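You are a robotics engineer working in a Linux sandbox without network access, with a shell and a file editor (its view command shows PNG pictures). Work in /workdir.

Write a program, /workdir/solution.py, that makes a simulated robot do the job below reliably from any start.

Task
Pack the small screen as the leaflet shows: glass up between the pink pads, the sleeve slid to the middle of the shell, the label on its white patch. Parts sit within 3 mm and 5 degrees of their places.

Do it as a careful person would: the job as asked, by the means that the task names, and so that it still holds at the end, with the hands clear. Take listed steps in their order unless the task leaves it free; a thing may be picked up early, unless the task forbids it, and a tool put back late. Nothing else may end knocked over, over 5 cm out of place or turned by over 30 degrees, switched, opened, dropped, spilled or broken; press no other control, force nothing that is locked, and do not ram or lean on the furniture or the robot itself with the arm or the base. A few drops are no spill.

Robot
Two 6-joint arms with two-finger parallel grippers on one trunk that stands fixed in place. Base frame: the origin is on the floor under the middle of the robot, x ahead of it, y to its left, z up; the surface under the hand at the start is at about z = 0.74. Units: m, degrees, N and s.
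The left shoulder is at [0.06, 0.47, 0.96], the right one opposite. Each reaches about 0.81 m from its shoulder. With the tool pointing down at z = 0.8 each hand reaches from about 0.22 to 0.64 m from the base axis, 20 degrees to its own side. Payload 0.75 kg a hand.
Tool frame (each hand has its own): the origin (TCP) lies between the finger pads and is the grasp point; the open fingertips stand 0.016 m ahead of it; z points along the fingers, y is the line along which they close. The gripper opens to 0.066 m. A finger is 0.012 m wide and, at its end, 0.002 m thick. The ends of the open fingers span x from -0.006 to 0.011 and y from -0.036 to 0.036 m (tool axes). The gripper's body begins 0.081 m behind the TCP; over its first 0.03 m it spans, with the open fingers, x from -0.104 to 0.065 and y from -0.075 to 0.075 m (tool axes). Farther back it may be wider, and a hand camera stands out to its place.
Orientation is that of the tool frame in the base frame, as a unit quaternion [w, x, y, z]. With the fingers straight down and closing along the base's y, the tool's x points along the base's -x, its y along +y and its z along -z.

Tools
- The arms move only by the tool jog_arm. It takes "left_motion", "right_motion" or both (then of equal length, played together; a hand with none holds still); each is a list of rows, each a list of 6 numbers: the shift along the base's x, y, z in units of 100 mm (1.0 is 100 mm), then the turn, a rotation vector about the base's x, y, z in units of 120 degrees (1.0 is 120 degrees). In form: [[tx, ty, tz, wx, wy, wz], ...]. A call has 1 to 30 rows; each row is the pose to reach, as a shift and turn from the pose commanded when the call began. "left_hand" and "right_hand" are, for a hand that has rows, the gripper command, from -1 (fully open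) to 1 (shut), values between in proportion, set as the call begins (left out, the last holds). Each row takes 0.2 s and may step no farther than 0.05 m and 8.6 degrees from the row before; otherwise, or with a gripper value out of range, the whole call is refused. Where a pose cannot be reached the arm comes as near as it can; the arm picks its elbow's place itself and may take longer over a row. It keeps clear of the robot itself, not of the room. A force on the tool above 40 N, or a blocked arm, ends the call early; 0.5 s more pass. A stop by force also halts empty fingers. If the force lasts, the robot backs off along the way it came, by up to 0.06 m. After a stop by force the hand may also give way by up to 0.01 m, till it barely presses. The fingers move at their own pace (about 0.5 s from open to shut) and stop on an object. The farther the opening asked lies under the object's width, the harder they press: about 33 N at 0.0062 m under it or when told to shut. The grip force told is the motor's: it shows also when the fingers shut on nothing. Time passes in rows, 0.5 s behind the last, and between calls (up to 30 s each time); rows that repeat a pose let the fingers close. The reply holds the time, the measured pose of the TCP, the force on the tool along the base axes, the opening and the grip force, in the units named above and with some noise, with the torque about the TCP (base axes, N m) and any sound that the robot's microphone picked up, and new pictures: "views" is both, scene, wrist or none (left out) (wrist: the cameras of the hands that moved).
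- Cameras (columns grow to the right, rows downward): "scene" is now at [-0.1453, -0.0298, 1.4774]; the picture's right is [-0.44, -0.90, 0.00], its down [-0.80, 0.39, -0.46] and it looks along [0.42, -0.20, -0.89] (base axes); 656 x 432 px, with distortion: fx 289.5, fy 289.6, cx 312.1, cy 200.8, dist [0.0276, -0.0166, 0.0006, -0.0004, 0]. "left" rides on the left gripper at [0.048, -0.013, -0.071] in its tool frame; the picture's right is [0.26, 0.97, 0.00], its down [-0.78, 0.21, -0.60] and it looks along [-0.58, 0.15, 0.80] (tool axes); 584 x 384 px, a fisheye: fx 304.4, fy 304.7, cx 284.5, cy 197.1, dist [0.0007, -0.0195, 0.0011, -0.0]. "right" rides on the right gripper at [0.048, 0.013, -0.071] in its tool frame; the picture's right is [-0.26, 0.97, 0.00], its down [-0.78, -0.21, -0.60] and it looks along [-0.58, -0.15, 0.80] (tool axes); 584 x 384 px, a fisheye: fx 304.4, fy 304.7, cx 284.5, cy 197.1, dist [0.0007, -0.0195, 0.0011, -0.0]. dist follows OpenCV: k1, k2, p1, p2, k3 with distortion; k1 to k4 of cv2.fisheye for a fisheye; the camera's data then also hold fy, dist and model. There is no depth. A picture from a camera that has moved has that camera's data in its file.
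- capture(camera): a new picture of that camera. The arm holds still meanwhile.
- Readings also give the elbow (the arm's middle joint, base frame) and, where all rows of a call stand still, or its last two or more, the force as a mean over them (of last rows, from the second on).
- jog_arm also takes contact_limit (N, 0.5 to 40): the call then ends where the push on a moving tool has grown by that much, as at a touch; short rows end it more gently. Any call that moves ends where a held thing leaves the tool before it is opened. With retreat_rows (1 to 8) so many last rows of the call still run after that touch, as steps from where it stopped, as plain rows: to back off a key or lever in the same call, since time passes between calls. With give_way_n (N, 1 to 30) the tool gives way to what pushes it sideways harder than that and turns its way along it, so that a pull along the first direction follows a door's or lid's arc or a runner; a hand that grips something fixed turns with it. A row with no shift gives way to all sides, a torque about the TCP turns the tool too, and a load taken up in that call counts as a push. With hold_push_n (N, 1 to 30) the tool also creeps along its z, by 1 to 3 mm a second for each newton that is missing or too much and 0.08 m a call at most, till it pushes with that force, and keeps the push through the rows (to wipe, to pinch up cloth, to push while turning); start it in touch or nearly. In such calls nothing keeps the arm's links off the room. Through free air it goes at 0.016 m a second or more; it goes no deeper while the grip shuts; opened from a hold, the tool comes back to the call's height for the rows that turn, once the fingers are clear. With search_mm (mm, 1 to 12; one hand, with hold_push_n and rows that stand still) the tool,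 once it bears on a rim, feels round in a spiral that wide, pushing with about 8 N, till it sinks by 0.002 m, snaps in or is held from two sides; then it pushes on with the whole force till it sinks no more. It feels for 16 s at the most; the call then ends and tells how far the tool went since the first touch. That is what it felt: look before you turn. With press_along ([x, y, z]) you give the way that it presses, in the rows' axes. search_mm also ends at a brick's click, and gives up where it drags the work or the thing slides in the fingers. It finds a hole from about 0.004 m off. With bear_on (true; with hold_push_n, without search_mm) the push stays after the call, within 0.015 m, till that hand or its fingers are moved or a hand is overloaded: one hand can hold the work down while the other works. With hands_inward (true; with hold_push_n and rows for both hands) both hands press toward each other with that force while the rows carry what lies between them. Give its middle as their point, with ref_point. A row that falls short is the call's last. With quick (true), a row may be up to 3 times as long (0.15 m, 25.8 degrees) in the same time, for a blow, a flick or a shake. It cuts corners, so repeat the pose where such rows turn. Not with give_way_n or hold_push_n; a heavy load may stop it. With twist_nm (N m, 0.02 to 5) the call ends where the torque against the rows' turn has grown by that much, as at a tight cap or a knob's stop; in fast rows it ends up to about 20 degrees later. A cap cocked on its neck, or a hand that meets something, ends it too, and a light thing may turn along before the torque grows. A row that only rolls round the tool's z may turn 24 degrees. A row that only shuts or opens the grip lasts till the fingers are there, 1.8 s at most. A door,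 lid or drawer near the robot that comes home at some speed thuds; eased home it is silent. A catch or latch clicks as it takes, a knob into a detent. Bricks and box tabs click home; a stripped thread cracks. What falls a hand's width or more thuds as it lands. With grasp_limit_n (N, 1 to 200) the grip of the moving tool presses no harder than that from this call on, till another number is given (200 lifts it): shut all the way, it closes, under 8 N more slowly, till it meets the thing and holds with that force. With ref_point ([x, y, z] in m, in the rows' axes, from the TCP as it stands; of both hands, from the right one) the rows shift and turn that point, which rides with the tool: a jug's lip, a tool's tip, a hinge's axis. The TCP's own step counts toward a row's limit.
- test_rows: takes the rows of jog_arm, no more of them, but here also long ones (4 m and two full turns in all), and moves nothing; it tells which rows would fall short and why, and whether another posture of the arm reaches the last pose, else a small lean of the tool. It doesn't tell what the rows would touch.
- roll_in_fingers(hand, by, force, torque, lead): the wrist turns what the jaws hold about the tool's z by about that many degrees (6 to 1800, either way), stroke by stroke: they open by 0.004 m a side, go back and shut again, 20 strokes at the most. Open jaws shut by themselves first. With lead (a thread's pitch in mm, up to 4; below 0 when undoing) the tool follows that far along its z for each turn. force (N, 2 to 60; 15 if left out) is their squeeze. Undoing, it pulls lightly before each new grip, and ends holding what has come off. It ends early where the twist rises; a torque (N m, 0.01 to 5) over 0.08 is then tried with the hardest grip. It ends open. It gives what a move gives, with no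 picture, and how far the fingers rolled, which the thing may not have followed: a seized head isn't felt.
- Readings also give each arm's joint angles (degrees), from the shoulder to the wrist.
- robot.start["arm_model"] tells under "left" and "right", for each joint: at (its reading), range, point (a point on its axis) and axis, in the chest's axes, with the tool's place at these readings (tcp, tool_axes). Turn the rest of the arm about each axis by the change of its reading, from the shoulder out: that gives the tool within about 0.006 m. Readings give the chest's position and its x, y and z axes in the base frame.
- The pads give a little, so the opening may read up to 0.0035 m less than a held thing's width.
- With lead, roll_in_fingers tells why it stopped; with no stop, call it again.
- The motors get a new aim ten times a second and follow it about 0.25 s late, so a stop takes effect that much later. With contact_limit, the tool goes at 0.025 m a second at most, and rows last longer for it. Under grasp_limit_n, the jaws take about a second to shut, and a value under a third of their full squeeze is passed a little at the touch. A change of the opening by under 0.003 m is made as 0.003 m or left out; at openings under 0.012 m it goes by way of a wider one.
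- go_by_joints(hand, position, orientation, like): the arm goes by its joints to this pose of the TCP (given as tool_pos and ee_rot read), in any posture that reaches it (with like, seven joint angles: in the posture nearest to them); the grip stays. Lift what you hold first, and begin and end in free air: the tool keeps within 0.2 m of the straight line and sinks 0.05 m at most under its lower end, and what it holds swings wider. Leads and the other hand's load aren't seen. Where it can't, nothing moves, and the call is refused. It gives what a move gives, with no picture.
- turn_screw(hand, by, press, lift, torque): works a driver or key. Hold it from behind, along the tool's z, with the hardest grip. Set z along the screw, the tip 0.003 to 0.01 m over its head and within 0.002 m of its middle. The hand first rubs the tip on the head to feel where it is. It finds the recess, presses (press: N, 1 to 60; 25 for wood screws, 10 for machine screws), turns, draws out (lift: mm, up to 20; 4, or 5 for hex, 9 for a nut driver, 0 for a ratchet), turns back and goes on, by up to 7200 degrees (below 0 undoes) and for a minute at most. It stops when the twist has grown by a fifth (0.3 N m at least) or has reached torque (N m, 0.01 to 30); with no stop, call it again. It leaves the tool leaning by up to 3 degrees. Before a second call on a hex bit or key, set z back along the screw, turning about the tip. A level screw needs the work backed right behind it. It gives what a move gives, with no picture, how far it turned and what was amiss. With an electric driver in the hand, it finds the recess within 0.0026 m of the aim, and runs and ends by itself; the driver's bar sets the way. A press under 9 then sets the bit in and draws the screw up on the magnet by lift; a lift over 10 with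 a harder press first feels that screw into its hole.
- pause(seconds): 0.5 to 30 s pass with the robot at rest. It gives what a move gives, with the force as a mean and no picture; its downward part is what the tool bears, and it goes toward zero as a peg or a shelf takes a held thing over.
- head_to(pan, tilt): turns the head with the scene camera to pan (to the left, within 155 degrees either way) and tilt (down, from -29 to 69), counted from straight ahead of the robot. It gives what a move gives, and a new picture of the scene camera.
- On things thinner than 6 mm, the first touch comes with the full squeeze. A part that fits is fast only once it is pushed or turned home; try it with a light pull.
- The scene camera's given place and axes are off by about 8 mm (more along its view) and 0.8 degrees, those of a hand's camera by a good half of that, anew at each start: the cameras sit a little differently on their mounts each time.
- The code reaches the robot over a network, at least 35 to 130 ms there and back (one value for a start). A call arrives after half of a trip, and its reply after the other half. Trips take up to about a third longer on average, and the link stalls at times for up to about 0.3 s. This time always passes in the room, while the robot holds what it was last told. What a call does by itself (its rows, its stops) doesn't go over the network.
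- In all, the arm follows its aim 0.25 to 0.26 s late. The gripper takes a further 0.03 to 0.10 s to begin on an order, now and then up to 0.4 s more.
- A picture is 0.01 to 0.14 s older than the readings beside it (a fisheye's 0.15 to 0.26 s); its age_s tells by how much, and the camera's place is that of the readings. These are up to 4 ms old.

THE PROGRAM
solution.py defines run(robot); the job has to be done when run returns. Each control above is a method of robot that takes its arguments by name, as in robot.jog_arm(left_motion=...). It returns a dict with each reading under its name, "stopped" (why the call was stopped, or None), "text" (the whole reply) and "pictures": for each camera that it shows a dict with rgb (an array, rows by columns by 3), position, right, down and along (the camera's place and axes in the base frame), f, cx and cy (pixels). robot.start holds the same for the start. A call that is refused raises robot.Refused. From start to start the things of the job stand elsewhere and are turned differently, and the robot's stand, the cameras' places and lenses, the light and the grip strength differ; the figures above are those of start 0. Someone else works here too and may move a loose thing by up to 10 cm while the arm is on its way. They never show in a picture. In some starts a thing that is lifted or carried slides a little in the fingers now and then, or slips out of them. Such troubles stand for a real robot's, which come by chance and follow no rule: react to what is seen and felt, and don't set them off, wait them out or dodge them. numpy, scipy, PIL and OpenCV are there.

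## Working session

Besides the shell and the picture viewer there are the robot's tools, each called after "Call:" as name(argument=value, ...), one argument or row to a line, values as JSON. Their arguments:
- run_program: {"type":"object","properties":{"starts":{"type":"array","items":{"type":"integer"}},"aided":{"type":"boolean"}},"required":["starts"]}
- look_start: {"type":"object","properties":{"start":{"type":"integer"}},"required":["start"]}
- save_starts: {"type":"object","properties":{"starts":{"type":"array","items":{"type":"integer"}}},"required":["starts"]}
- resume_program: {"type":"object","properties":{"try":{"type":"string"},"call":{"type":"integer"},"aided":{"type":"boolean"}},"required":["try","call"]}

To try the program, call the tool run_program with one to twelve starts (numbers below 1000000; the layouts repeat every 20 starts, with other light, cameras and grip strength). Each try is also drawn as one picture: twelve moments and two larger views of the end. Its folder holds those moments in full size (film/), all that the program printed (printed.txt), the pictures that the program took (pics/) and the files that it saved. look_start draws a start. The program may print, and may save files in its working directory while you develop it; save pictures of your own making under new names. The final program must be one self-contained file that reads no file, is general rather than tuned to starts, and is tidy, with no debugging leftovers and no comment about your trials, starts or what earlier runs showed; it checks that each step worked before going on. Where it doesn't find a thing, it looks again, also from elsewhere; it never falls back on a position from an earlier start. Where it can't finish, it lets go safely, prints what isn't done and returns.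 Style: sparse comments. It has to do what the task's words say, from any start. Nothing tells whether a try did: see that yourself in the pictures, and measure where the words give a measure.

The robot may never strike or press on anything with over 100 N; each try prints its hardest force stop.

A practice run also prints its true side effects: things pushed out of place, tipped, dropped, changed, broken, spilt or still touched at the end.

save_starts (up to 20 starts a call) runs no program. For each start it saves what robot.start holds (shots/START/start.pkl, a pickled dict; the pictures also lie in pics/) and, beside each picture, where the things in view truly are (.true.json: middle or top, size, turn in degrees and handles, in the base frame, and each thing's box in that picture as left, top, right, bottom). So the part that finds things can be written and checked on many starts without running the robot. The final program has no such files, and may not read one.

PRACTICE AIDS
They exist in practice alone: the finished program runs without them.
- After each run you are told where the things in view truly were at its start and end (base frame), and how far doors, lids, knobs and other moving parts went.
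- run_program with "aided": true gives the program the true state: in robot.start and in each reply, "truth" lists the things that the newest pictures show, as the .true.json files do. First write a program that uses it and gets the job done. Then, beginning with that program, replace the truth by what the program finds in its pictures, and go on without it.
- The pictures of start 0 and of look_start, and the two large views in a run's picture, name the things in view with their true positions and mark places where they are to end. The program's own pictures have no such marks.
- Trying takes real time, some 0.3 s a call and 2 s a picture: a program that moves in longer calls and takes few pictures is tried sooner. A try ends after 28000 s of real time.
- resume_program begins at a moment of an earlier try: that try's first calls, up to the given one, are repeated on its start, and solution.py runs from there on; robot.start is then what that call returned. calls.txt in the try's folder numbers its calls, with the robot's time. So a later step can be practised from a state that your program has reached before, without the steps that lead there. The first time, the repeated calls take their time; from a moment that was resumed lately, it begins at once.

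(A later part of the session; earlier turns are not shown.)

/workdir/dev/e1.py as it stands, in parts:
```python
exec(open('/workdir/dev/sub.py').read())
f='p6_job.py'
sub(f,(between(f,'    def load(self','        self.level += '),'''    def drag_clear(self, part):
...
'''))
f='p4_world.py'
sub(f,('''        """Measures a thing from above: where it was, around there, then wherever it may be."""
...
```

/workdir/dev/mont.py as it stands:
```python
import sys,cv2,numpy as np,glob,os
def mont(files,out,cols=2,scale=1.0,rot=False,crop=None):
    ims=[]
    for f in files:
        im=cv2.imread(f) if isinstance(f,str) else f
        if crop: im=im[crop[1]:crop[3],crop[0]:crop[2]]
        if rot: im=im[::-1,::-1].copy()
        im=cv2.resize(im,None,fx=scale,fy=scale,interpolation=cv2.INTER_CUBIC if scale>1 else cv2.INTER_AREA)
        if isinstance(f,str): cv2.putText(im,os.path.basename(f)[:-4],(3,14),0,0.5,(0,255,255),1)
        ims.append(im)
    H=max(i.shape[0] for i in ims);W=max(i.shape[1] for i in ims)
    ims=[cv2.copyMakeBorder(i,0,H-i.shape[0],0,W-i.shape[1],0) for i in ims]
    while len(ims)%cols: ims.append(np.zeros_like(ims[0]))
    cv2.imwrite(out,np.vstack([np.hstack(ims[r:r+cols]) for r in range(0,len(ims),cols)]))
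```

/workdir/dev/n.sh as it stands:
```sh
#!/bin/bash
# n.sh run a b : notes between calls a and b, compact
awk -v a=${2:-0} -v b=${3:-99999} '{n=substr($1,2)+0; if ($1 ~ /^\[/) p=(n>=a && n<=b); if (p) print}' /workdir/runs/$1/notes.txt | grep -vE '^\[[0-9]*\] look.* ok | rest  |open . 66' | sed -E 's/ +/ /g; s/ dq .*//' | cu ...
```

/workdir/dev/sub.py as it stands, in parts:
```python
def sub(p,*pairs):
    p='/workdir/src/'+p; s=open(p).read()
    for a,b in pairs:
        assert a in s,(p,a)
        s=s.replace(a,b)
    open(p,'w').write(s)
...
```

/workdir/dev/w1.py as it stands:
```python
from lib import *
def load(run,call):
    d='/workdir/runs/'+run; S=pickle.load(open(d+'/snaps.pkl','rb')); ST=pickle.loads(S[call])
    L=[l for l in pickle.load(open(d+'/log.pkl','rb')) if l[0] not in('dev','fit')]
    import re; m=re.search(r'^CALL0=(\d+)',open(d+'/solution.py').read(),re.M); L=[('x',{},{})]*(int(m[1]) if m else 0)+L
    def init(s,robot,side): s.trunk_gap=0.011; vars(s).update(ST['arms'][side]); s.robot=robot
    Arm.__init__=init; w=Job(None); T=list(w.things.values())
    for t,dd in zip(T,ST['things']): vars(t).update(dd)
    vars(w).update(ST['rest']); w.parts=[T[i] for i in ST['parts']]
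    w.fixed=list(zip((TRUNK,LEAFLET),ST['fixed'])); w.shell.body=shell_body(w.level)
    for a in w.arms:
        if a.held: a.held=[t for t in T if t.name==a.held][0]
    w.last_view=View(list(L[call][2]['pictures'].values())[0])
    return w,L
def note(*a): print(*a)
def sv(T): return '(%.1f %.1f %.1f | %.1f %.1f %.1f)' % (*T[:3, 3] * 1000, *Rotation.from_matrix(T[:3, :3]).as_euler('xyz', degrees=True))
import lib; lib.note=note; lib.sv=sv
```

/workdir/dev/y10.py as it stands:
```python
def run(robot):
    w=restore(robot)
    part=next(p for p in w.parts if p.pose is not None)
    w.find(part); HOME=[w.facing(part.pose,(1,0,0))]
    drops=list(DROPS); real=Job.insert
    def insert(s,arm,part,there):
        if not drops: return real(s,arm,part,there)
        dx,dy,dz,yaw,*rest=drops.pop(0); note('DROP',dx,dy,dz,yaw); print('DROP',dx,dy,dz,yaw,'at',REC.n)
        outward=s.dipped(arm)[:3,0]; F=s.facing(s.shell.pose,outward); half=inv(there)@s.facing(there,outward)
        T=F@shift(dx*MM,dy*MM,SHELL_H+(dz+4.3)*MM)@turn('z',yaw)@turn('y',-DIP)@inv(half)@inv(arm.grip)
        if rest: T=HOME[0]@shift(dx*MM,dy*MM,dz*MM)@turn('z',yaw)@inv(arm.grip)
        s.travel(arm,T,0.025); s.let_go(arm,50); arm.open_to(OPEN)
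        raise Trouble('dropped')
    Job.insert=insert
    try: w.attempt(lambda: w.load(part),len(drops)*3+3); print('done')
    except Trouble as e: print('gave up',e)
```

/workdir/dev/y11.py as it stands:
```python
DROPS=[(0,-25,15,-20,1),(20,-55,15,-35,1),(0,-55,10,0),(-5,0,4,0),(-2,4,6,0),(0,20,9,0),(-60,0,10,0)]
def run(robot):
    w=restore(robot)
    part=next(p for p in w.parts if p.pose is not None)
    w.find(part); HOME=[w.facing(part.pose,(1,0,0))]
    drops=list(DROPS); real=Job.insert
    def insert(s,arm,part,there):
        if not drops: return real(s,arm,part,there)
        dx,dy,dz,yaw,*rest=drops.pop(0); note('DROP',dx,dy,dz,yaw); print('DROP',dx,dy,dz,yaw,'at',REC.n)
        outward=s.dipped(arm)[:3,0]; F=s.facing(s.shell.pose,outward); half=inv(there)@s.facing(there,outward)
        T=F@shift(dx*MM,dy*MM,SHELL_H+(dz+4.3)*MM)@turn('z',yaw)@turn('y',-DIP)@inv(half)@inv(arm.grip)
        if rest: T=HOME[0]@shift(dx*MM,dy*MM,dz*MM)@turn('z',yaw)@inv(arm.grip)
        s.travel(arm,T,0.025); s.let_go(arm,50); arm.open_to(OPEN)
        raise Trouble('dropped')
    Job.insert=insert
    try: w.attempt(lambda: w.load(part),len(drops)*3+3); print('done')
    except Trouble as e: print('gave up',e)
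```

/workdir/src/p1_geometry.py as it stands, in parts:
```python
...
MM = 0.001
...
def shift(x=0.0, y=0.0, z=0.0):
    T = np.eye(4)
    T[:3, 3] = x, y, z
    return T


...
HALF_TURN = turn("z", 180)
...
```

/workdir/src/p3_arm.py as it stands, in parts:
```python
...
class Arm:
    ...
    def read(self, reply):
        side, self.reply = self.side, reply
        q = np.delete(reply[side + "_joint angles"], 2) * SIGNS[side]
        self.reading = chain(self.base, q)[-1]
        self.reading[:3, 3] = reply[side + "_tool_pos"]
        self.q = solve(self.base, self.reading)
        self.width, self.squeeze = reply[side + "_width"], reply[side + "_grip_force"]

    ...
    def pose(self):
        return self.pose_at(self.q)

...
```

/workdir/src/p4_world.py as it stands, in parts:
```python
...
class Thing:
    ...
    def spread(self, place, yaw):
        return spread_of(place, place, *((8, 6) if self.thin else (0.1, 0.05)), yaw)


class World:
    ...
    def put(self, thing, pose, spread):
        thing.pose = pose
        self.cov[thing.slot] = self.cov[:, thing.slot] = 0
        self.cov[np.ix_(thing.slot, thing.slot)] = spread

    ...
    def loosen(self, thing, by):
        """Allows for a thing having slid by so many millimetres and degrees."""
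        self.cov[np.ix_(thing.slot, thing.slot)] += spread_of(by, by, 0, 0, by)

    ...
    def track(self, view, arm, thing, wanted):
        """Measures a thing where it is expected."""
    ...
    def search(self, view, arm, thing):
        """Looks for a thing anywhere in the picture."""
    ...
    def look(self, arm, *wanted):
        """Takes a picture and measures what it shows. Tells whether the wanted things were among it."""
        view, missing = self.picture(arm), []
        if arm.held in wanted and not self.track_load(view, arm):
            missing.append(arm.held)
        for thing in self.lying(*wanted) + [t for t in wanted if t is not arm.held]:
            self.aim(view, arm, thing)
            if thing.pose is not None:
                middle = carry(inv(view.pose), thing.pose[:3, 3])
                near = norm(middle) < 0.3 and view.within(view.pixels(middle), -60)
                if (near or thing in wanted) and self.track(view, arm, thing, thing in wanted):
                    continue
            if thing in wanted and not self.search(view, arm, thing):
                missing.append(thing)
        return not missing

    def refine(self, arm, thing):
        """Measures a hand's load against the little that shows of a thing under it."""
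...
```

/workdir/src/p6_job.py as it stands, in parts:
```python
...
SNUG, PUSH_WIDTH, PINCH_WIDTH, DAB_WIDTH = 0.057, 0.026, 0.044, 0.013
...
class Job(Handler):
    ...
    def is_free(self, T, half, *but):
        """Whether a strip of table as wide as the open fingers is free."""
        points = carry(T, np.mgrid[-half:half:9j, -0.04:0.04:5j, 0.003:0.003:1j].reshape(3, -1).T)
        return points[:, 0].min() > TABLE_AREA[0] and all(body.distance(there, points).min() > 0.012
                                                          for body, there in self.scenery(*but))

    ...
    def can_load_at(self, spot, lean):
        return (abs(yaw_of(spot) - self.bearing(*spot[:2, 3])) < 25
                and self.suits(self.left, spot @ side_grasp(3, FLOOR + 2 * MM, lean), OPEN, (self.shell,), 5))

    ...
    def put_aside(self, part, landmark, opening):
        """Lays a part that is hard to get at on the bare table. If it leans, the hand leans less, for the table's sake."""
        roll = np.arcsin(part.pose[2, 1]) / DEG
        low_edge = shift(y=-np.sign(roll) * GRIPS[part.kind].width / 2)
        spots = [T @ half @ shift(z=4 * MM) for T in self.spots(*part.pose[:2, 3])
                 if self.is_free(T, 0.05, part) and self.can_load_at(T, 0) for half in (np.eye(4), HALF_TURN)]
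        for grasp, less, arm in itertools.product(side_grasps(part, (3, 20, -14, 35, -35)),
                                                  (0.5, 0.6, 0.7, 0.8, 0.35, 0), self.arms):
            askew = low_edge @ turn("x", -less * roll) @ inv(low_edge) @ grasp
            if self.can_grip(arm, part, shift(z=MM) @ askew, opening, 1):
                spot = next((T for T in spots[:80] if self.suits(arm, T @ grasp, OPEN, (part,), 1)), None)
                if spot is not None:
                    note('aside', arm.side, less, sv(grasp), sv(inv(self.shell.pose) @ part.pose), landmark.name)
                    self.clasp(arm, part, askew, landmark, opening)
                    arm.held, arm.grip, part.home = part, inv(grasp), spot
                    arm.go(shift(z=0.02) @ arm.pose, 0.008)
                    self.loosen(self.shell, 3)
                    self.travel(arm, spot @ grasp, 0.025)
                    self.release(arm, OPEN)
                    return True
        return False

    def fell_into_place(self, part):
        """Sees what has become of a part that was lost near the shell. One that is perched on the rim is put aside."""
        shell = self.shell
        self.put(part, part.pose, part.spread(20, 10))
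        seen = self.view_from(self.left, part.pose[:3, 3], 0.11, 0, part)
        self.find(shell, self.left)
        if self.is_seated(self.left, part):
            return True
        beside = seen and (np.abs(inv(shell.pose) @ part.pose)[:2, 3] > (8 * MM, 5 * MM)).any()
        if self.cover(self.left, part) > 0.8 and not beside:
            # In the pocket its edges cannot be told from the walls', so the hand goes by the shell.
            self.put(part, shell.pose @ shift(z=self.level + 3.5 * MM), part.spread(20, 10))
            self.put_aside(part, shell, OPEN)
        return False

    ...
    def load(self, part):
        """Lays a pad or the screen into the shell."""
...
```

```bash
cd /workdir/dev; cat > e.py <<'EOF'
exec(open('/workdir/dev/sub.py').read())
sub('p6_job.py',
('''        spots = [T @ half @ shift(z=4 * MM) for T in self.spots(*part.pose[:2, 3])
                 if self.is_free(T, 0.05, part) and self.can_load_at(T, 0) for half in (np.eye(4), HALF_TURN)]
''','''        spots = [T for T in self.spots(*part.pose[:2, 3]) if self.is_free(T, 0.05, part)]
        spots.sort(key=lambda T: not (self.can_load_at(T, 0) or self.can_load_at(T, 20)))
        spots = [T @ half @ shift(z=4 * MM) for T in spots[:100] for half in (np.eye(4), HALF_TURN)]
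'''),
('for T in spots[:80] if','for T in spots if'),
('''        shell = self.shell
        self.put(part, part.pose, part.spread(20, 10))
        seen''','''        shell, self.shell.look = self.shell, "loaded"
        self.loosen(shell, 3)
        self.put(part, part.pose, part.spread(20, 10))
        seen'''))
sub('p4_world.py',
('''            if thing in wanted and not self.search(view, arm, thing):
                missing.append(thing)
''','''            if thing in wanted and not self.search(view, arm, thing):
                self.loosen(thing, 3)
                if thing.pose is None or not self.track(view, arm, thing, True):
                    missing.append(thing)
'''))
EOF
python e.py; cat > t1.py <<'EOF'
from w1 import *
import time
w,L=load('065_start55',163)
part=w.parts[0]; print(sv(part.pose), sv(w.shell.pose))
t=time.time(); spots = [T for T in w.spots(*part.pose[:2, 3]) if w.is_free(T, 0.05, part)]; print(len(spots), time.time()-t)
for lean in (0,10,20,30): print(lean,sum(w.can_load_at(T,lean) for T in spots), time.time()-t)
class Done(Exception): pass
def clasp(*a): raise Done
w.clasp=clasp
import builtins
try: print(w.put_aside(part,part,SNUG))
except Done: print('plan', time.time()-t)
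EOF
python t1.py
```

```text
(334.1 13.4 751.7 | 10.7 7.9 -32.4) (276.8 -69.7 740.0 | -0.0 0.0 -76.7)
247 0.4201395511627197
0 0 0.43634891510009766
10 5 0.46399855613708496
20 37 0.5265893936157227
30 61 0.6170885562896729
aside left 0 (-3.0 0.0 -2.5 | 180.0 0.0 180.0) (-67.8 74.9 11.7 | 10.7 7.8 44.4) first pad
plan 1.1474905014038086
```

```bash
cd /workdir/dev; sed -i 's/len(drops)\*3+3/len(drops)+5/' y10.py; (echo "DROPS=[(20,-55,15,-35,1),(-5,0,4,0),(-2,4,6,0),(0,20,9,0),(-60,0,10,0),(0,55,10,0)]"; cat y10.py) > y11.py; python res.py 056_start55 77 y11.py
```

```text
1970 solution.py
```

Call:
resume_program(
  try="056_start55",
  call=77,
)

```text
start 55: the program ran to its end; ended at 792 s after 454 calls; force stops 0; side effects: none; picture: runs/066_start55/film.png
truly, at the start (base frame, m): moulded screen shell middle [0.336, -0.073, 0.747], turned 44.0 degrees; foam pad middle [0.309, 0.073, 0.756], turned 3.0 degrees; small phone screen middle [0.304, 0.168, 0.756], turned 3.0 degrees; foam pad middle [0.298, 0.263, 0.756], turned 3.0 degrees; card sleeve middle [0.323, -0.203, 0.749], turned 16.0 degrees; sleeve label middle [0.458, -0.396, 0.785], turned 8.0 degrees; label block middle [0.485, -0.392, 0.762], turned -82.0 degrees; ribbed pad rest middle [0.304, 0.168, 0.747], turned -87.0 degrees; sleeve leaflet middle [0.628, -0.097, 0.873], turned -80.0 degrees
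truly, at the end (base frame, m): moulded screen shell middle [0.277, -0.066, 0.747], turned -76.0 degrees; foam pad middle [0.298, -0.061, 0.754], turned -76.0 degrees; small phone screen middle [0.304, 0.168, 0.756], turned 3.0 degrees; foam pad middle [0.298, 0.263, 0.756], turned 3.0 degrees; card sleeve middle [0.323, -0.203, 0.749], turned 16.0 degrees; sleeve label middle [0.458, -0.396, 0.785], turned 8.0 degrees; ribbed pad rest middle [0.304, 0.168, 0.747], turned -87.0 degrees; sleeve leaflet middle [0.628, -0.097, 0.873], turned -80.0 degrees; label block middle [0.485, -0.392, 0.762], turned -82.0 degrees
DROP 20 -55 15 -35 at 102
TROUBLE dropped
TROUBLE the first pad has slipped
DROP -5 0 4 0 at 197
TROUBLE dropped
TROUBLE the first pad is not between the fingers
TROUBLE the first pad has slipped
TROUBLE the first pad has slipped
DROP -2 4 6 0 at 368
TROUBLE dropped
TROUBLE the first pad has slipped
TROUBLE the first pad has slipped
DROP 0 20 9 0 at 504
TROUBLE dropped
TROUBLE the first pad is not where it was
gave up the first pad is not where it was
```

```bash
cd /workdir/dev; ./n.sh 066_start55 100 620 | grep -E "DROP|TROUBLE|aside|plan|sink|open . (0|46)|MISSING|seat| load|settle . [12][0-9]" | cut -c1-118 | head -90
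```

```text
[102] load first pad q 1.00 n 115 inn (0.2 -0.1 0.4 | -0.0 -0.1 -0.1) grip (-0.7 0.1 -2.1 | -180.0 -0.0 179.9)
[102] DROP 20 -55 15 -35
[104] TROUBLE dropped
[115] seat first pad share 0.00 1.00/7 1.00/1 1.00/12 1.00/11 1.00/12 1.00/12
[118] aside left 0 (-3.0 0.0 -2.5 | 180.0 0.0 180.0) (-66.4 73.6 11.3 | 10.1 7.7 43.6) first pad
[136] sink l 1 off 0.4 moved (0.4 -0.3 4.2 | -0.2 0.4 0.0)
[139] open l 46.0 -> 45.6 f 1.4 moved [ 0.39 -1.36 0.51]
[148] plan left (-3.0 0.0 0.4 | 180.0 0.0 180.0) (-59.2 182.2 -0.3 | -1.1 -0.2 -2.3)
[164] sink l 3 off 0.2 moved (2.5 -1.2 3.1 | 0.4 0.6 -0.0)
[167] open l 46.0 -> 42.8 f 4.5 moved [ 0.47 -0.07 1.09]
[170] load first pad q 0.95 n 98 inn (-13.5 -1.0 2.5 | 0.8 -0.2 0.0) grip (9.7 1.0 -1.2 | -178.9 -0.8 -180.0)
[170] TROUBLE the first pad has slipped
[180] plan left (-3.0 0.0 0.4 | 180.0 0.0 180.0) (-62.4 182.1 -0.3 | -0.9 -0.1 -2.6)
[191] sink l 1 off 0.5 moved (2.3 -1.4 2.4 | 0.4 0.7 0.1)
[194] open l 46.0 -> 45.2 f 1.0 moved [ 0.03 0.95 -0.31]
[197] load first pad q 1.00 n 119 inn (-1.4 0.0 0.3 | 0.2 0.0 -0.0) grip (-1.9 -0.0 0.6 | -179.7 -0.1 179.9)
[197] DROP -5 0 4 0
[201] TROUBLE dropped
[213] seat first pad share 0.96 0.00/7 1.00/3 0.99/12 0.94/10 1.00/12 1.00/12
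[213] aside right 0.5 (-3.0 0.0 -2.5 | 180.0 0.0 180.0) (0.0 0.0 5.5 | -0.0 0.0 -0.0) shell
[226] sink r 3 off -1.0 moved (-0.8 -1.0 4.6 | 0.3 -0.4 -0.0)
[228] open r 46.0 -> 40.8 f 4.1 moved [ 0.13 0.12 -0.2 ]
[228] TROUBLE the first pad is not between the fingers
[244] seat first pad share 0.98 0.00/7 1.00/2 0.97/12 0.98/11 1.00/12 1.00/12
[244] aside right 0.5 (-3.0 0.0 -2.5 | 180.0 0.0 180.0) (0.0 -0.0 5.5 | -0.0 0.0 0.0) shell
[255] sink r 1 off 0.4 moved (-1.0 -1.5 3.0 | 0.4 -0.3 0.1)
[257] open r 46.0 -> 45.2 f 1.4 moved [-0.47 -0.17 -0.17]
[266] plan left (-3.0 0.0 2.5 | 180.0 10.0 180.0) (21.4 97.3 -0.8 | -0.9 -0.3 16.7)
[282] sink l 4 off 1.1 moved (1.2 0.2 2.9 | -0.0 0.1 -0.0)
[285] open l 46.0 -> 45.6 f 0.1 moved [ 0.45 -0.86 4.7 ]
[288] load first pad q 0.74 n 112 inn (-0.7 -0.2 -9.2 | 1.7 4.1 1.8) grip (-2.0 0.7 14.7 | -178.4 13.9 178.7)
[288] TROUBLE the first pad has slipped
[302] seat first pad share 0.00 1.00/7 1.00/2 1.00/12 1.00/11 1.00/12 1.00/12
[307] plan left (-3.0 0.0 1.1 | 180.0 10.0 180.0) (20.1 98.2 -0.3 | -0.6 -0.1 17.1)
[322] sink l 4 off 3.7 moved (-1.7 1.1 0.5 | -0.3 0.1 0.1)
[324] open l 46.0 -> 46.6 f 0.2 moved [ 1.07 -1.65 0.27]
[327] load first pad q 1.00 n 93 inn (-7.6 -2.3 -12.1 | 0.4 0.8 0.2) grip (9.5 2.4 17.3 | -179.7 11.4 179.8)
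[327] TROUBLE the first pad has slipped
[341] seat first pad share 0.00 1.00/7 1.00/3 1.00/12 1.00/11 1.00/12 1.00/12
[346] plan left (-3.0 0.0 1.1 | 180.0 10.0 180.0) (20.5 96.8 -0.2 | -0.5 0.0 17.3)
[362] sink l 4 off 1.9 moved (1.5 0.1 2.5 | -0.0 0.3 -0.0)
[365] open l 46.0 -> 46.2 f 0.1 moved [ 0.05 -1.14 0.72]
[368] load first pad q 0.74 n 109 inn (-4.7 -0.7 -2.5 | 0.1 -0.9 0.1) grip (2.6 0.7 4.1 | -179.9 8.6 -180.0)
[368] DROP -2 4 6 0
[371] TROUBLE dropped
[384] seat first pad share 0.00 1.00/8 1.00/2 1.00/12 1.00/11 1.00/12 1.00/12
[389] plan left (-3.0 0.0 1.1 | 180.0 10.0 180.0) (17.9 98.2 -0.3 | -0.5 -0.1 17.3)
[402] sink l 3 off -0.1 moved (2.1 0.6 4.6 | -0.1 0.2 0.0)
[405] open l 46.0 -> 46.2 f 0.5 moved [ 1.63 -1.35 0.26]
[408] load first pad q 0.93 n 102 inn (-4.7 0.0 -3.8 | 0.5 -0.4 0.3) grip (4.8 0.0 5.0 | -179.4 9.9 -180.0)
[408] TROUBLE the first pad has slipped
[421] seat first pad share 0.00 1.00/7 1.00/1 1.00/12 1.00/11 1.00/12 1.00/12
[426] plan left (-3.0 0.0 2.5 | 180.0 10.0 180.0) (16.7 100.6 -0.7 | 1.1 -0.1 17.7)
[445] settle l 10 off (-0.6 0.3 -1.6 | -0.0 0.8 -0.0)
[449] sink l 4 off 5.2 moved (-4.4 -0.2 0.2 | -0.0 -0.4 0.1)
[451] open l 46.0 -> 45.6 f 0.1 moved [-0.62 1.89 -1.45]
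[454] load first pad q 0.72 n 104 inn (-0.5 -1.0 -7.3 | 0.8 4.1 1.5) grip (0.3 1.2 13.6 | -179.4 13.3 178.6)
[454] TROUBLE the first pad has slipped
[467] seat first pad share 0.00 1.00/8 1.00/1 1.00/12 1.00/12 1.00/12 1.00/12
[472] plan left (-3.0 0.0 1.1 | 180.0 10.0 180.0) (16.5 100.6 -0.1 | -0.7 -0.1 17.6)
[494] settle l 11 off (-1.5 0.4 -0.7 | -0.0 0.6 -0.2)
[498] sink l 4 off 0.3 moved (0.6 0.2 3.6 | -0.0 -0.0 -0.0)
[501] open l 46.0 -> 45.2 f 1.5 moved [-0.15 2.45 0.04]
[504] load first pad q 1.00 n 107 inn (-0.9 0.0 0.6 | 0.2 -0.4 0.4) grip (-2.2 -0.0 0.6 | -179.8 8.4 180.0)
[504] DROP 0 20 9 0
[508] TROUBLE dropped
[521] seat first pad share 0.55 1.00/7 1.00/3 1.00/12 0.00/11 1.00/12 0.00/12
[526] aside right 0.5 (-3.0 0.0 -2.5 | 180.0 0.0 180.0) (-0.3 20.6 15.0 | 8.6 -1.4 -0.9) first pad
[531] TROUBLE the first pad is not where it was
```

```bash
cd /workdir/dev; ./n.sh 066_start55 303 327 | cut -c1-125; python - <<'EOF'
import pickle,re
L=[l for l in pickle.load(open('/workdir/runs/066_start55/log.pkl','rb')) if l[0] not in('dev','fit')]
L=[None]*77+L
for i in list(range(313,325))+list(range(276,286)):
    n,k,o=L[i]; print(i,n,o.get('left_tool_pos'),o.get('left_ft_force'),o.get('left_width'),o.get('left_joint angles'))
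EOF
python show.py 066_start55 270 273 288 310 313 327 s=0.7 c=3
```

```text
[307] r shell q 0.98 n 53 d 199 chi 2.9 inn (-0.8 0.5 2.3 | -0.2 0.5 -0.1) (278.1 -69.3 740.0 | -0.0 -0.0 -76.5)
[307] r sleeve q 1.00 n 182 d 254 chi 1.1 inn (0.1 -0.5 -0.7 | -0.1 -0.0 0.1) (321.9 -207.0 739.9 | -0.0 0.0 15.2)
[307] r first pad q 1.00 n 173 d 216 chi 2.6 inn (-0.3 -0.1 -0.4 | -0.5 -0.3 -0.1) (378.3 -65.8 739.7 | -0.7 -0.1 -59.4)
[307] plan left (-3.0 0.0 1.1 | 180.0 10.0 180.0) (20.1 98.2 -0.3 | -0.6 -0.1 17.1)
[313] l shell q 0.91 n 35 d 151 chi 0.5 inn (0.1 0.2 -0.8 | 0.5 -1.3 0.5) (278.2 -69.2 740.0 | -0.0 -0.0 -76.5)
[313] l first pad q 1.00 n 128 d 145 chi 1.9 inn (-0.2 -0.3 -0.4 | 0.4 -0.2 0.0) (378.3 -65.8 739.8 | -0.6 -0.1 -59.4)
[317] l first pad q 1.00 n 126 d 124 chi 1.4 inn (-0.2 0.3 -0.1 | 0.4 -0.2 -0.0) (378.3 -65.8 739.7 | -0.5 -0.2 -59.4)
[318] settle l 0 off (-0.7 -0.7 -0.8 | 0.2 -0.1 -0.1)
[322] sink l 4 off 3.7 moved (-1.7 1.1 0.5 | -0.3 0.1 0.1)
[324] open l 46.0 -> 46.6 f 0.2 moved [ 1.07 -1.65 0.27]
[327] load first pad q 1.00 n 93 inn (-7.6 -2.3 -12.1 | 0.4 0.8 0.2) grip (9.5 2.4 17.3 | -179.7 11.4 179.8)
[327] TROUBLE the first pad has slipped
313 capture None None None None
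314 jog_arm [0.3812, -0.0542, 0.7842] [0.6, 0.3, 1.2] 0.0656 [58.5, 62.2, 0.0, 40.3, 0.2, 69.2, -6.6]
315 jog_arm [0.3806, -0.0545, 0.7827] [5.9, -7.5, -0.5] 0.0656 [58.5, 62.2, 0.0, 40.7, 0.2, 68.8, -6.5]
316 pause [0.3806, -0.0545, 0.7829] [4.1, -7.1, -1.8] 0.0656 [58.5, 62.2, 0.0, 40.7, 0.2, 68.7, -6.5]
317 capture None None None None
318 jog_arm [0.3801, -0.0547, 0.7605] [-1.4, 4.4, 2.2] 0.0656 [58.5, 64.3, 0.0, 40.9, 0.3, 66.5, -6.5]
319 jog_arm [0.3808, -0.0537, 0.7578] [-4.2, 6.8, 1.5] 0.0656 [58.5, 64.6, 0.0, 40.6, 0.0, 66.6, -6.5]
320 jog_arm [0.3812, -0.0545, 0.7581] [-0.6, 1.0, 0.7] 0.0656 [58.5, 64.6, 0.0, 40.7, 0.0, 66.4, -6.5]
321 jog_arm [0.3812, -0.0545, 0.7581] [-4.2, 6.2, -0.4] 0.0656 [58.5, 65.0, 0.0, 40.0, 0.0, 67.0, -6.5]
322 jog_arm [0.3819, -0.0557, 0.7603] [-4.4, 7.2, 1.2] 0.0656 [58.5, 65.2, 0.0, 39.0, 0.0, 67.6, -6.5]
323 jog_arm [0.3821, -0.0569, 0.7602] [0.8, -0.8, -0.5] 0.0527 [58.5, 65.2, 0.0, 39.0, 0.1, 67.3, -6.5]
324 pause [0.3829, -0.0572, 0.7605] [3.1, -5.1, -0.8] 0.0466 [58.5, 65.1, 0.0, 39.1, 0.0, 67.0, -6.5]
276 capture None None None None
277 jog_arm [0.3828, -0.0576, 0.7647] [-3.7, 6.0, 1.2] 0.066 [58.6, 64.6, 0.0, 39.4, -0.1, 67.2, -6.4]
278 jog_arm [0.3809, -0.0561, 0.7623] [3.9, -5.5, -1.5] 0.066 [58.6, 64.6, 0.0, 39.9, -0.1, 67.1, -6.4]
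279 jog_arm [0.3803, -0.0552, 0.7611] [-4.1, 7.1, 1.8] 0.066 [58.7, 64.7, 0.0, 39.9, -0.2, 67.3, -6.4]
280 jog_arm [0.3809, -0.0556, 0.7609] [-1.5, 3.0, 1.1] 0.066 [58.6, 64.7, 0.0, 40.0, -0.2, 67.0, -6.4]
281 jog_arm [0.3807, -0.0555, 0.7597] [-3.2, 4.7, 0.9] 0.066 [58.6, 64.8, 0.0, 39.9, -0.2, 67.0, -6.4]
282 jog_arm [0.3807, -0.0555, 0.7592] [-0.9, 2.2, 0.5] 0.066 [58.6, 64.8, 0.0, 40.0, -0.1, 66.9, -6.4]
283 jog_arm [0.3805, -0.0545, 0.7565] [-1.8, 2.8, 3.1] 0.066 [58.6, 64.9, 0.0, 40.3, -0.1, 66.7, -6.4]
284 jog_arm [0.3813, -0.0552, 0.7572] [1.9, -2.6, -0.4] 0.051 [58.6, 65.0, 0.0, 39.9, -0.1, 66.8, -6.4]
285 pause [0.381, -0.0554, 0.7612] [-4.3, 6.3, 0.6] 0.0456 [58.6, 65.1, 0.0, 39.0, -0.1, 67.9, -6.4]
[272, 272, 288, 307, 313, 327]
```

View /workdir/v/a.png

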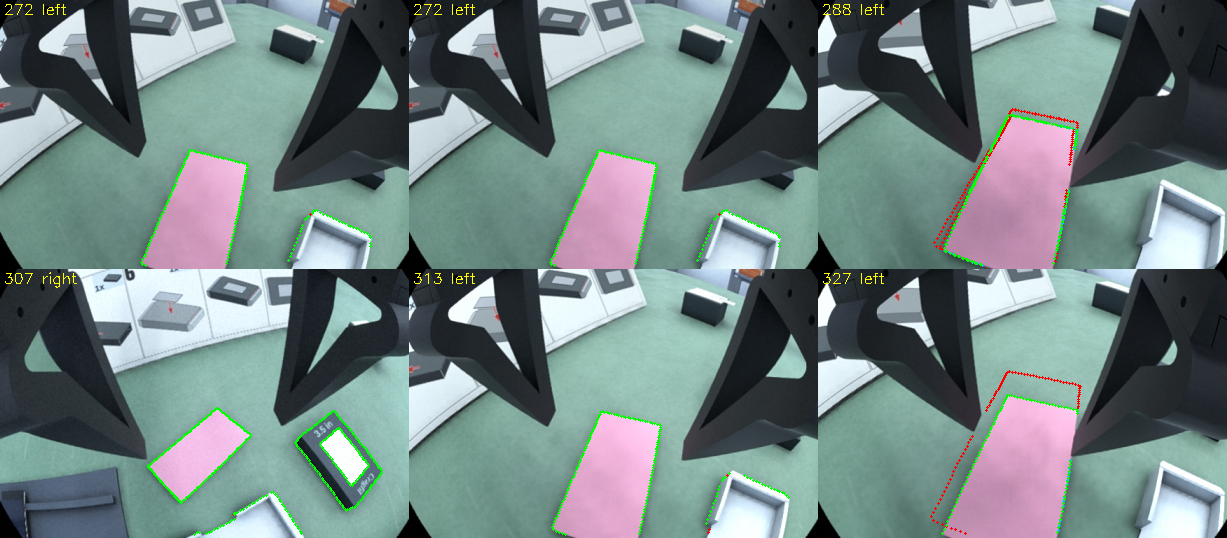

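```bash
cd /workdir; wc -l src/*; cat build.sh; cat dev/hook.py; grep -n "note(\|sv(\|traceback\|TROUBLE\|print(\|surprise\|BLOCK_PIECES" src/*.py
```

```text
  207 src/p1_geometry.py
  291 src/p2_vision.py
  228 src/p3_arm.py
  348 src/p4_world.py
  137 src/p5_task.py
  642 src/p6_job.py
 1853 total
#!/bin/bash
# build.sh [extra dev files...]
cd /workdir; cat src/p*.py "$@" > solution.py; python -m py_compile solution.py && wc -l solution.py


import pickle, time, traceback, os
LOG = []; FITS = []; REPLAY = globals().get('REPLAY')
class Rec:
    def __init__(s, r):
        s.r = r; s.start = r.start; s.Refused = r.Refused; s.n = globals().get("CALL0", 0); LOG.append(('start', {}, r.start))
    def __getattr__(s, n):
        def f(**k):
            o = getattr(s.r, n)(**k); s.n += 1; LOG.append((n, k, o)); return o
        return f
def note(*a):
    with open('notes.txt', 'a') as f: print('[%d]' % REC.n, *a, file=f)
def sv(T): return '(%.1f %.1f %.1f | %.1f %.1f %.1f)' % (*T[:3, 3] * 1000, *Rotation.from_matrix(T[:3, :3]).as_euler('xyz', degrees=True))
_fit = Fit.__init__
def _fit2(s, view, body, guess, *a, **k):
    _fit(s, view, body, guess, *a, **k)
    if hasattr(s, 'pixels'): FITS.append((REC.n, s.pixels, s.hits, s.good))
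    World.lastfit = s
Fit.__init__ = _fit2
_absorb = World.absorb
def _absorb2(s, arm, thing, fit, *a, **k):
    before = thing.pose; cam = arm.pose @ arm.camera; m = cam @ fit.T @ from_twist(fit.rest)
    ok = _absorb(s, arm, thing, fit, *a, **k)
    LOG.append(('fit', dict(side=arm.side, name=thing.name, T=fit.T, n=REC.n, ok=ok, q=arm.q, cam=arm.camera, width=arm.width, pose=thing.pose), None))
    note('   ', arm.side[0], thing.name.ljust(10), 'q %.2f n %3d d %3.0f chi %5.1f' % (fit.quality, fit.count, norm(fit.T[:3, 3]) * 1000, s.surprise), 'inn', sv(inv(before) @ m), sv(thing.pose) if ok else 'REJECTED')
    return ok
World.absorb = _absorb2
_tl = World.track_load
def _tl2(s, view, holder):
    g = holder.grip; ok = _tl(s, view, holder); f = World.lastfit
    note('    load', holder.held.name, 'q %.2f n %d' % (f.quality, f.count), 'inn', sv(inv(g) @ holder.grip), 'grip', sv(inv(holder.grip)) if ok else 'FAILED')
    return ok
World.track_load = _tl2
_settle = Arm.settle
def _settle2(s, goal, *a, **k):
    n = REC.n; ok = _settle(s, goal, *a, **k)
    note('    settle', s.side[0], REC.n - n, 'off', sv(inv(goal) @ s.pose))
    return ok
Arm.settle = _settle2
_sink = Arm.sink_to
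def _sink2(s, h):
    n = REC.n; p = s.pose; _sink(s, h)
    note('    sink', s.side[0], REC.n - n, 'off %.1f' % ((s.pose[2, 3] - h) * 1000), 'moved', sv(inv(p) @ s.pose))
Arm.sink_to = _sink2
_open = Arm.open_to
def _open2(s, width, *a, **k):
    p = s.pose; _open(s, width, *a, **k)
    note('    open', s.side[0], '%.1f -> %.1f f %.1f' % (width * 1000, s.width * 1000, s.squeeze), 'moved', (s.pose - p)[:3, 3] * 1000)
Arm.open_to = _open2
_look = World.look
def _look2(s, arm, *wanted):
    ok = _look(s, arm, *wanted)
    cam = arm.pose @ arm.camera
    LOG.append(('dev', dict(kind='look', n=REC.n, side=arm.side, width=arm.width, cam=cam, tip=arm.pose, wanted=[t.name for t in wanted], poses={t.name: t.pose for t in s.lying()}), None))
    note('look', arm.side, [t.name for t in wanted], 'ok' if ok else 'MISSING q %.2f n %d' % (World.lastfit.quality, World.lastfit.count), sv(arm.pose), 'dq', arm.errors[:6], 'z %.1f' % (arm.errors[6] * 1000))
    return ok
World.look = _look2
_run = run
def run(robot):
    global REC
    np.set_printoptions(precision=2, suppress=True, linewidth=170)
    REC = Rec(robot)
    try: _run(REC)
    except Exception: note(traceback.format_exc()); print(traceback.format_exc()[-700:])
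    finally: pickle.dump(LOG, open('log.pkl', 'wb')); pickle.dump(FITS, open('fits.pkl', 'wb'))
_refine = World.refine
def _refine2(s, arm, thing):
    ok = _refine(s, arm, thing)
    if not ok: note('    refine failed q %.2f n %d' % (World.lastfit.quality, World.lastfit.count))
    return ok
World.refine = _refine2
def snapshot(w):
    arms={a.side:{k:(v.name if k=='held' and v else v) for k,v in vars(a).items() if k not in('robot','reply')} for a in w.arms}
    things=[{k:v for k,v in vars(t).items() if k not in('kind','body')} for t in w.things.values()]
    rest={k:v for k,v in vars(w).items() if isinstance(v,(np.ndarray,float,int,bool,np.floating)) or v is None}
    return pickle.dumps(dict(arms=arms,things=things,rest=rest,fixed=[T for b,T in w.fixed],parts=[list(w.things.values()).index(p) for p in w.parts]))
SNAPS={}
_look3=World.look
def _look4(s,arm,*wanted):
    ok=_look3(s,arm,*wanted); SNAPS[REC.n]=snapshot(s); return ok
World.look=_look4
_run3=run
def run(robot):
    try: _run3(robot)
    finally: pickle.dump(SNAPS,open('snaps.pkl','wb'))
src/p1_geometry.py:178:BLOCK_PIECES = [(np.vstack([rounded(34.7, 34.7, 2.8, 1.6, 43), box(-32, 32, -32, 32, 0, 45)]), DARK),
src/p1_geometry.py:180:BLOCK = Body(BLOCK_PIECES + [(box(-52, -2, -13, 13, 45.05, 45.3), WHITE)])
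src/p4_world.py:125:        self.surprise = news @ inv(S) @ news
src/p4_world.py:126:        if self.surprise > limit:
src/p4_world.py:200:            for f, T in fits: note('      hyp', sv(T), 'q %.2f n %d' % (f.quality, f.count), sv(view.pose @ f.T))
src/p6_job.py:153:            note('seat', part.name, 'share %.2f' % cover, ' '.join('%.2f/%d' % r for r in rims))
src/p6_job.py:185:            note('gate', sv(inv(shell.pose @ facing) @ arm.pose @ arm.grip @ end))
src/p6_job.py:187:        note('gate', sv(inv(shell.pose @ facing) @ arm.pose @ arm.grip @ end))
src/p6_job.py:189:        note('down', sv(inv(shell.pose @ facing) @ arm.pose @ arm.grip))
src/p6_job.py:208:                    note('aside', arm.side, less, sv(grasp), sv(inv(self.shell.pose) @ part.pose), landmark.name)
src/p6_job.py:247:                note("plan", arm.side, sv(grasp), sv(inv(self.shell.pose) @ part.pose))
src/p6_job.py:291:        note('lane', sv(inv(lane) @ self.facing(shell.pose, way)), sv(hold), sv(push))
src/p6_job.py:296:        note('press', sv(inv(goal) @ holder.pose), holder.reply[holder.side + '_ft_force'])
src/p6_job.py:306:        note('lane', sv(inv(lane) @ self.facing(shell.pose, way)))
src/p6_job.py:318:                note('push', d, sv(inv(lane) @ pusher.pose @ inv(push)), 'holder', sv(inv(lane) @ home()), pusher.reply[pusher.side + '_ft_force'], pusher.reply[holder.side + '_ft_force'])
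src/p6_job.py:327:                note('shove', sv(inv(lane) @ pusher.pose @ inv(push)), 'holder', sv(inv(lane) @ home()))
src/p6_job.py:360:            note('line', sv(T), gap * 1000, aside * 1000)
src/p6_job.py:376:            note('offset', sv(self.overlap()[0]))
src/p6_job.py:436:        note('pinch', way)
src/p6_job.py:471:                note('label q %.2f n %d' % (fit.quality, fit.count), sv(inv(right.grip) @ inv(right.pose) @ view.pose @ fit.T))
src/p6_job.py:493:        note('sight', arm.side, 'q %.2f n %d' % (fit.quality, fit.count), sv(inv(guess) @ fit.T))
src/p6_job.py:504:        note('read %.2f' % scores.max(), sv(inv(guess) @ tries[best] @ shift((x / 2 - 30) * MM, (y / 2 - 10) * MM)))
src/p6_job.py:514:        note('lay', slope, lean)
src/p6_job.py:548:            note('poised', sv(inv(self.bed @ laying(slope, steep(slope))) @ right.pose @ right.grip))
src/p6_job.py:550:            note('dab', (inv(self.patch()) @ (left.pose - clamp))[:3, 3] * 1000, left.reply['left_ft_force'])
src/p6_job.py:551:            right.read(left.reply); note('tacked', sv(inv(self.bed @ laying(slope, steep(slope))) @ right.pose @ right.grip))
src/p6_job.py:555:        note('dab', (inv(self.patch()) @ (left.pose - clamp))[:3, 3] * 1000, left.reply['left_ft_force'])
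src/p6_job.py:579:            note('smooth', (inv(self.patch()) @ (arm.pose - goal))[:3, 3] * 1000, arm.reply[arm.side + '_ft_force'])
src/p6_job.py:587:        if seen is not None: print('label', sv(inv(patch) @ seen @ middle))
src/p6_job.py:606:                note('TROUBLE', trouble); print('TROUBLE', str(trouble)[:90]); isinstance(trouble, Trouble) or note(traceback.format_exc())
src/p6_job.py:638:            note(traceback.format_exc())
src/p6_job.py:639:            print(f"Stopped: {trouble}. Not done: {', '.join(steps)}.")
```

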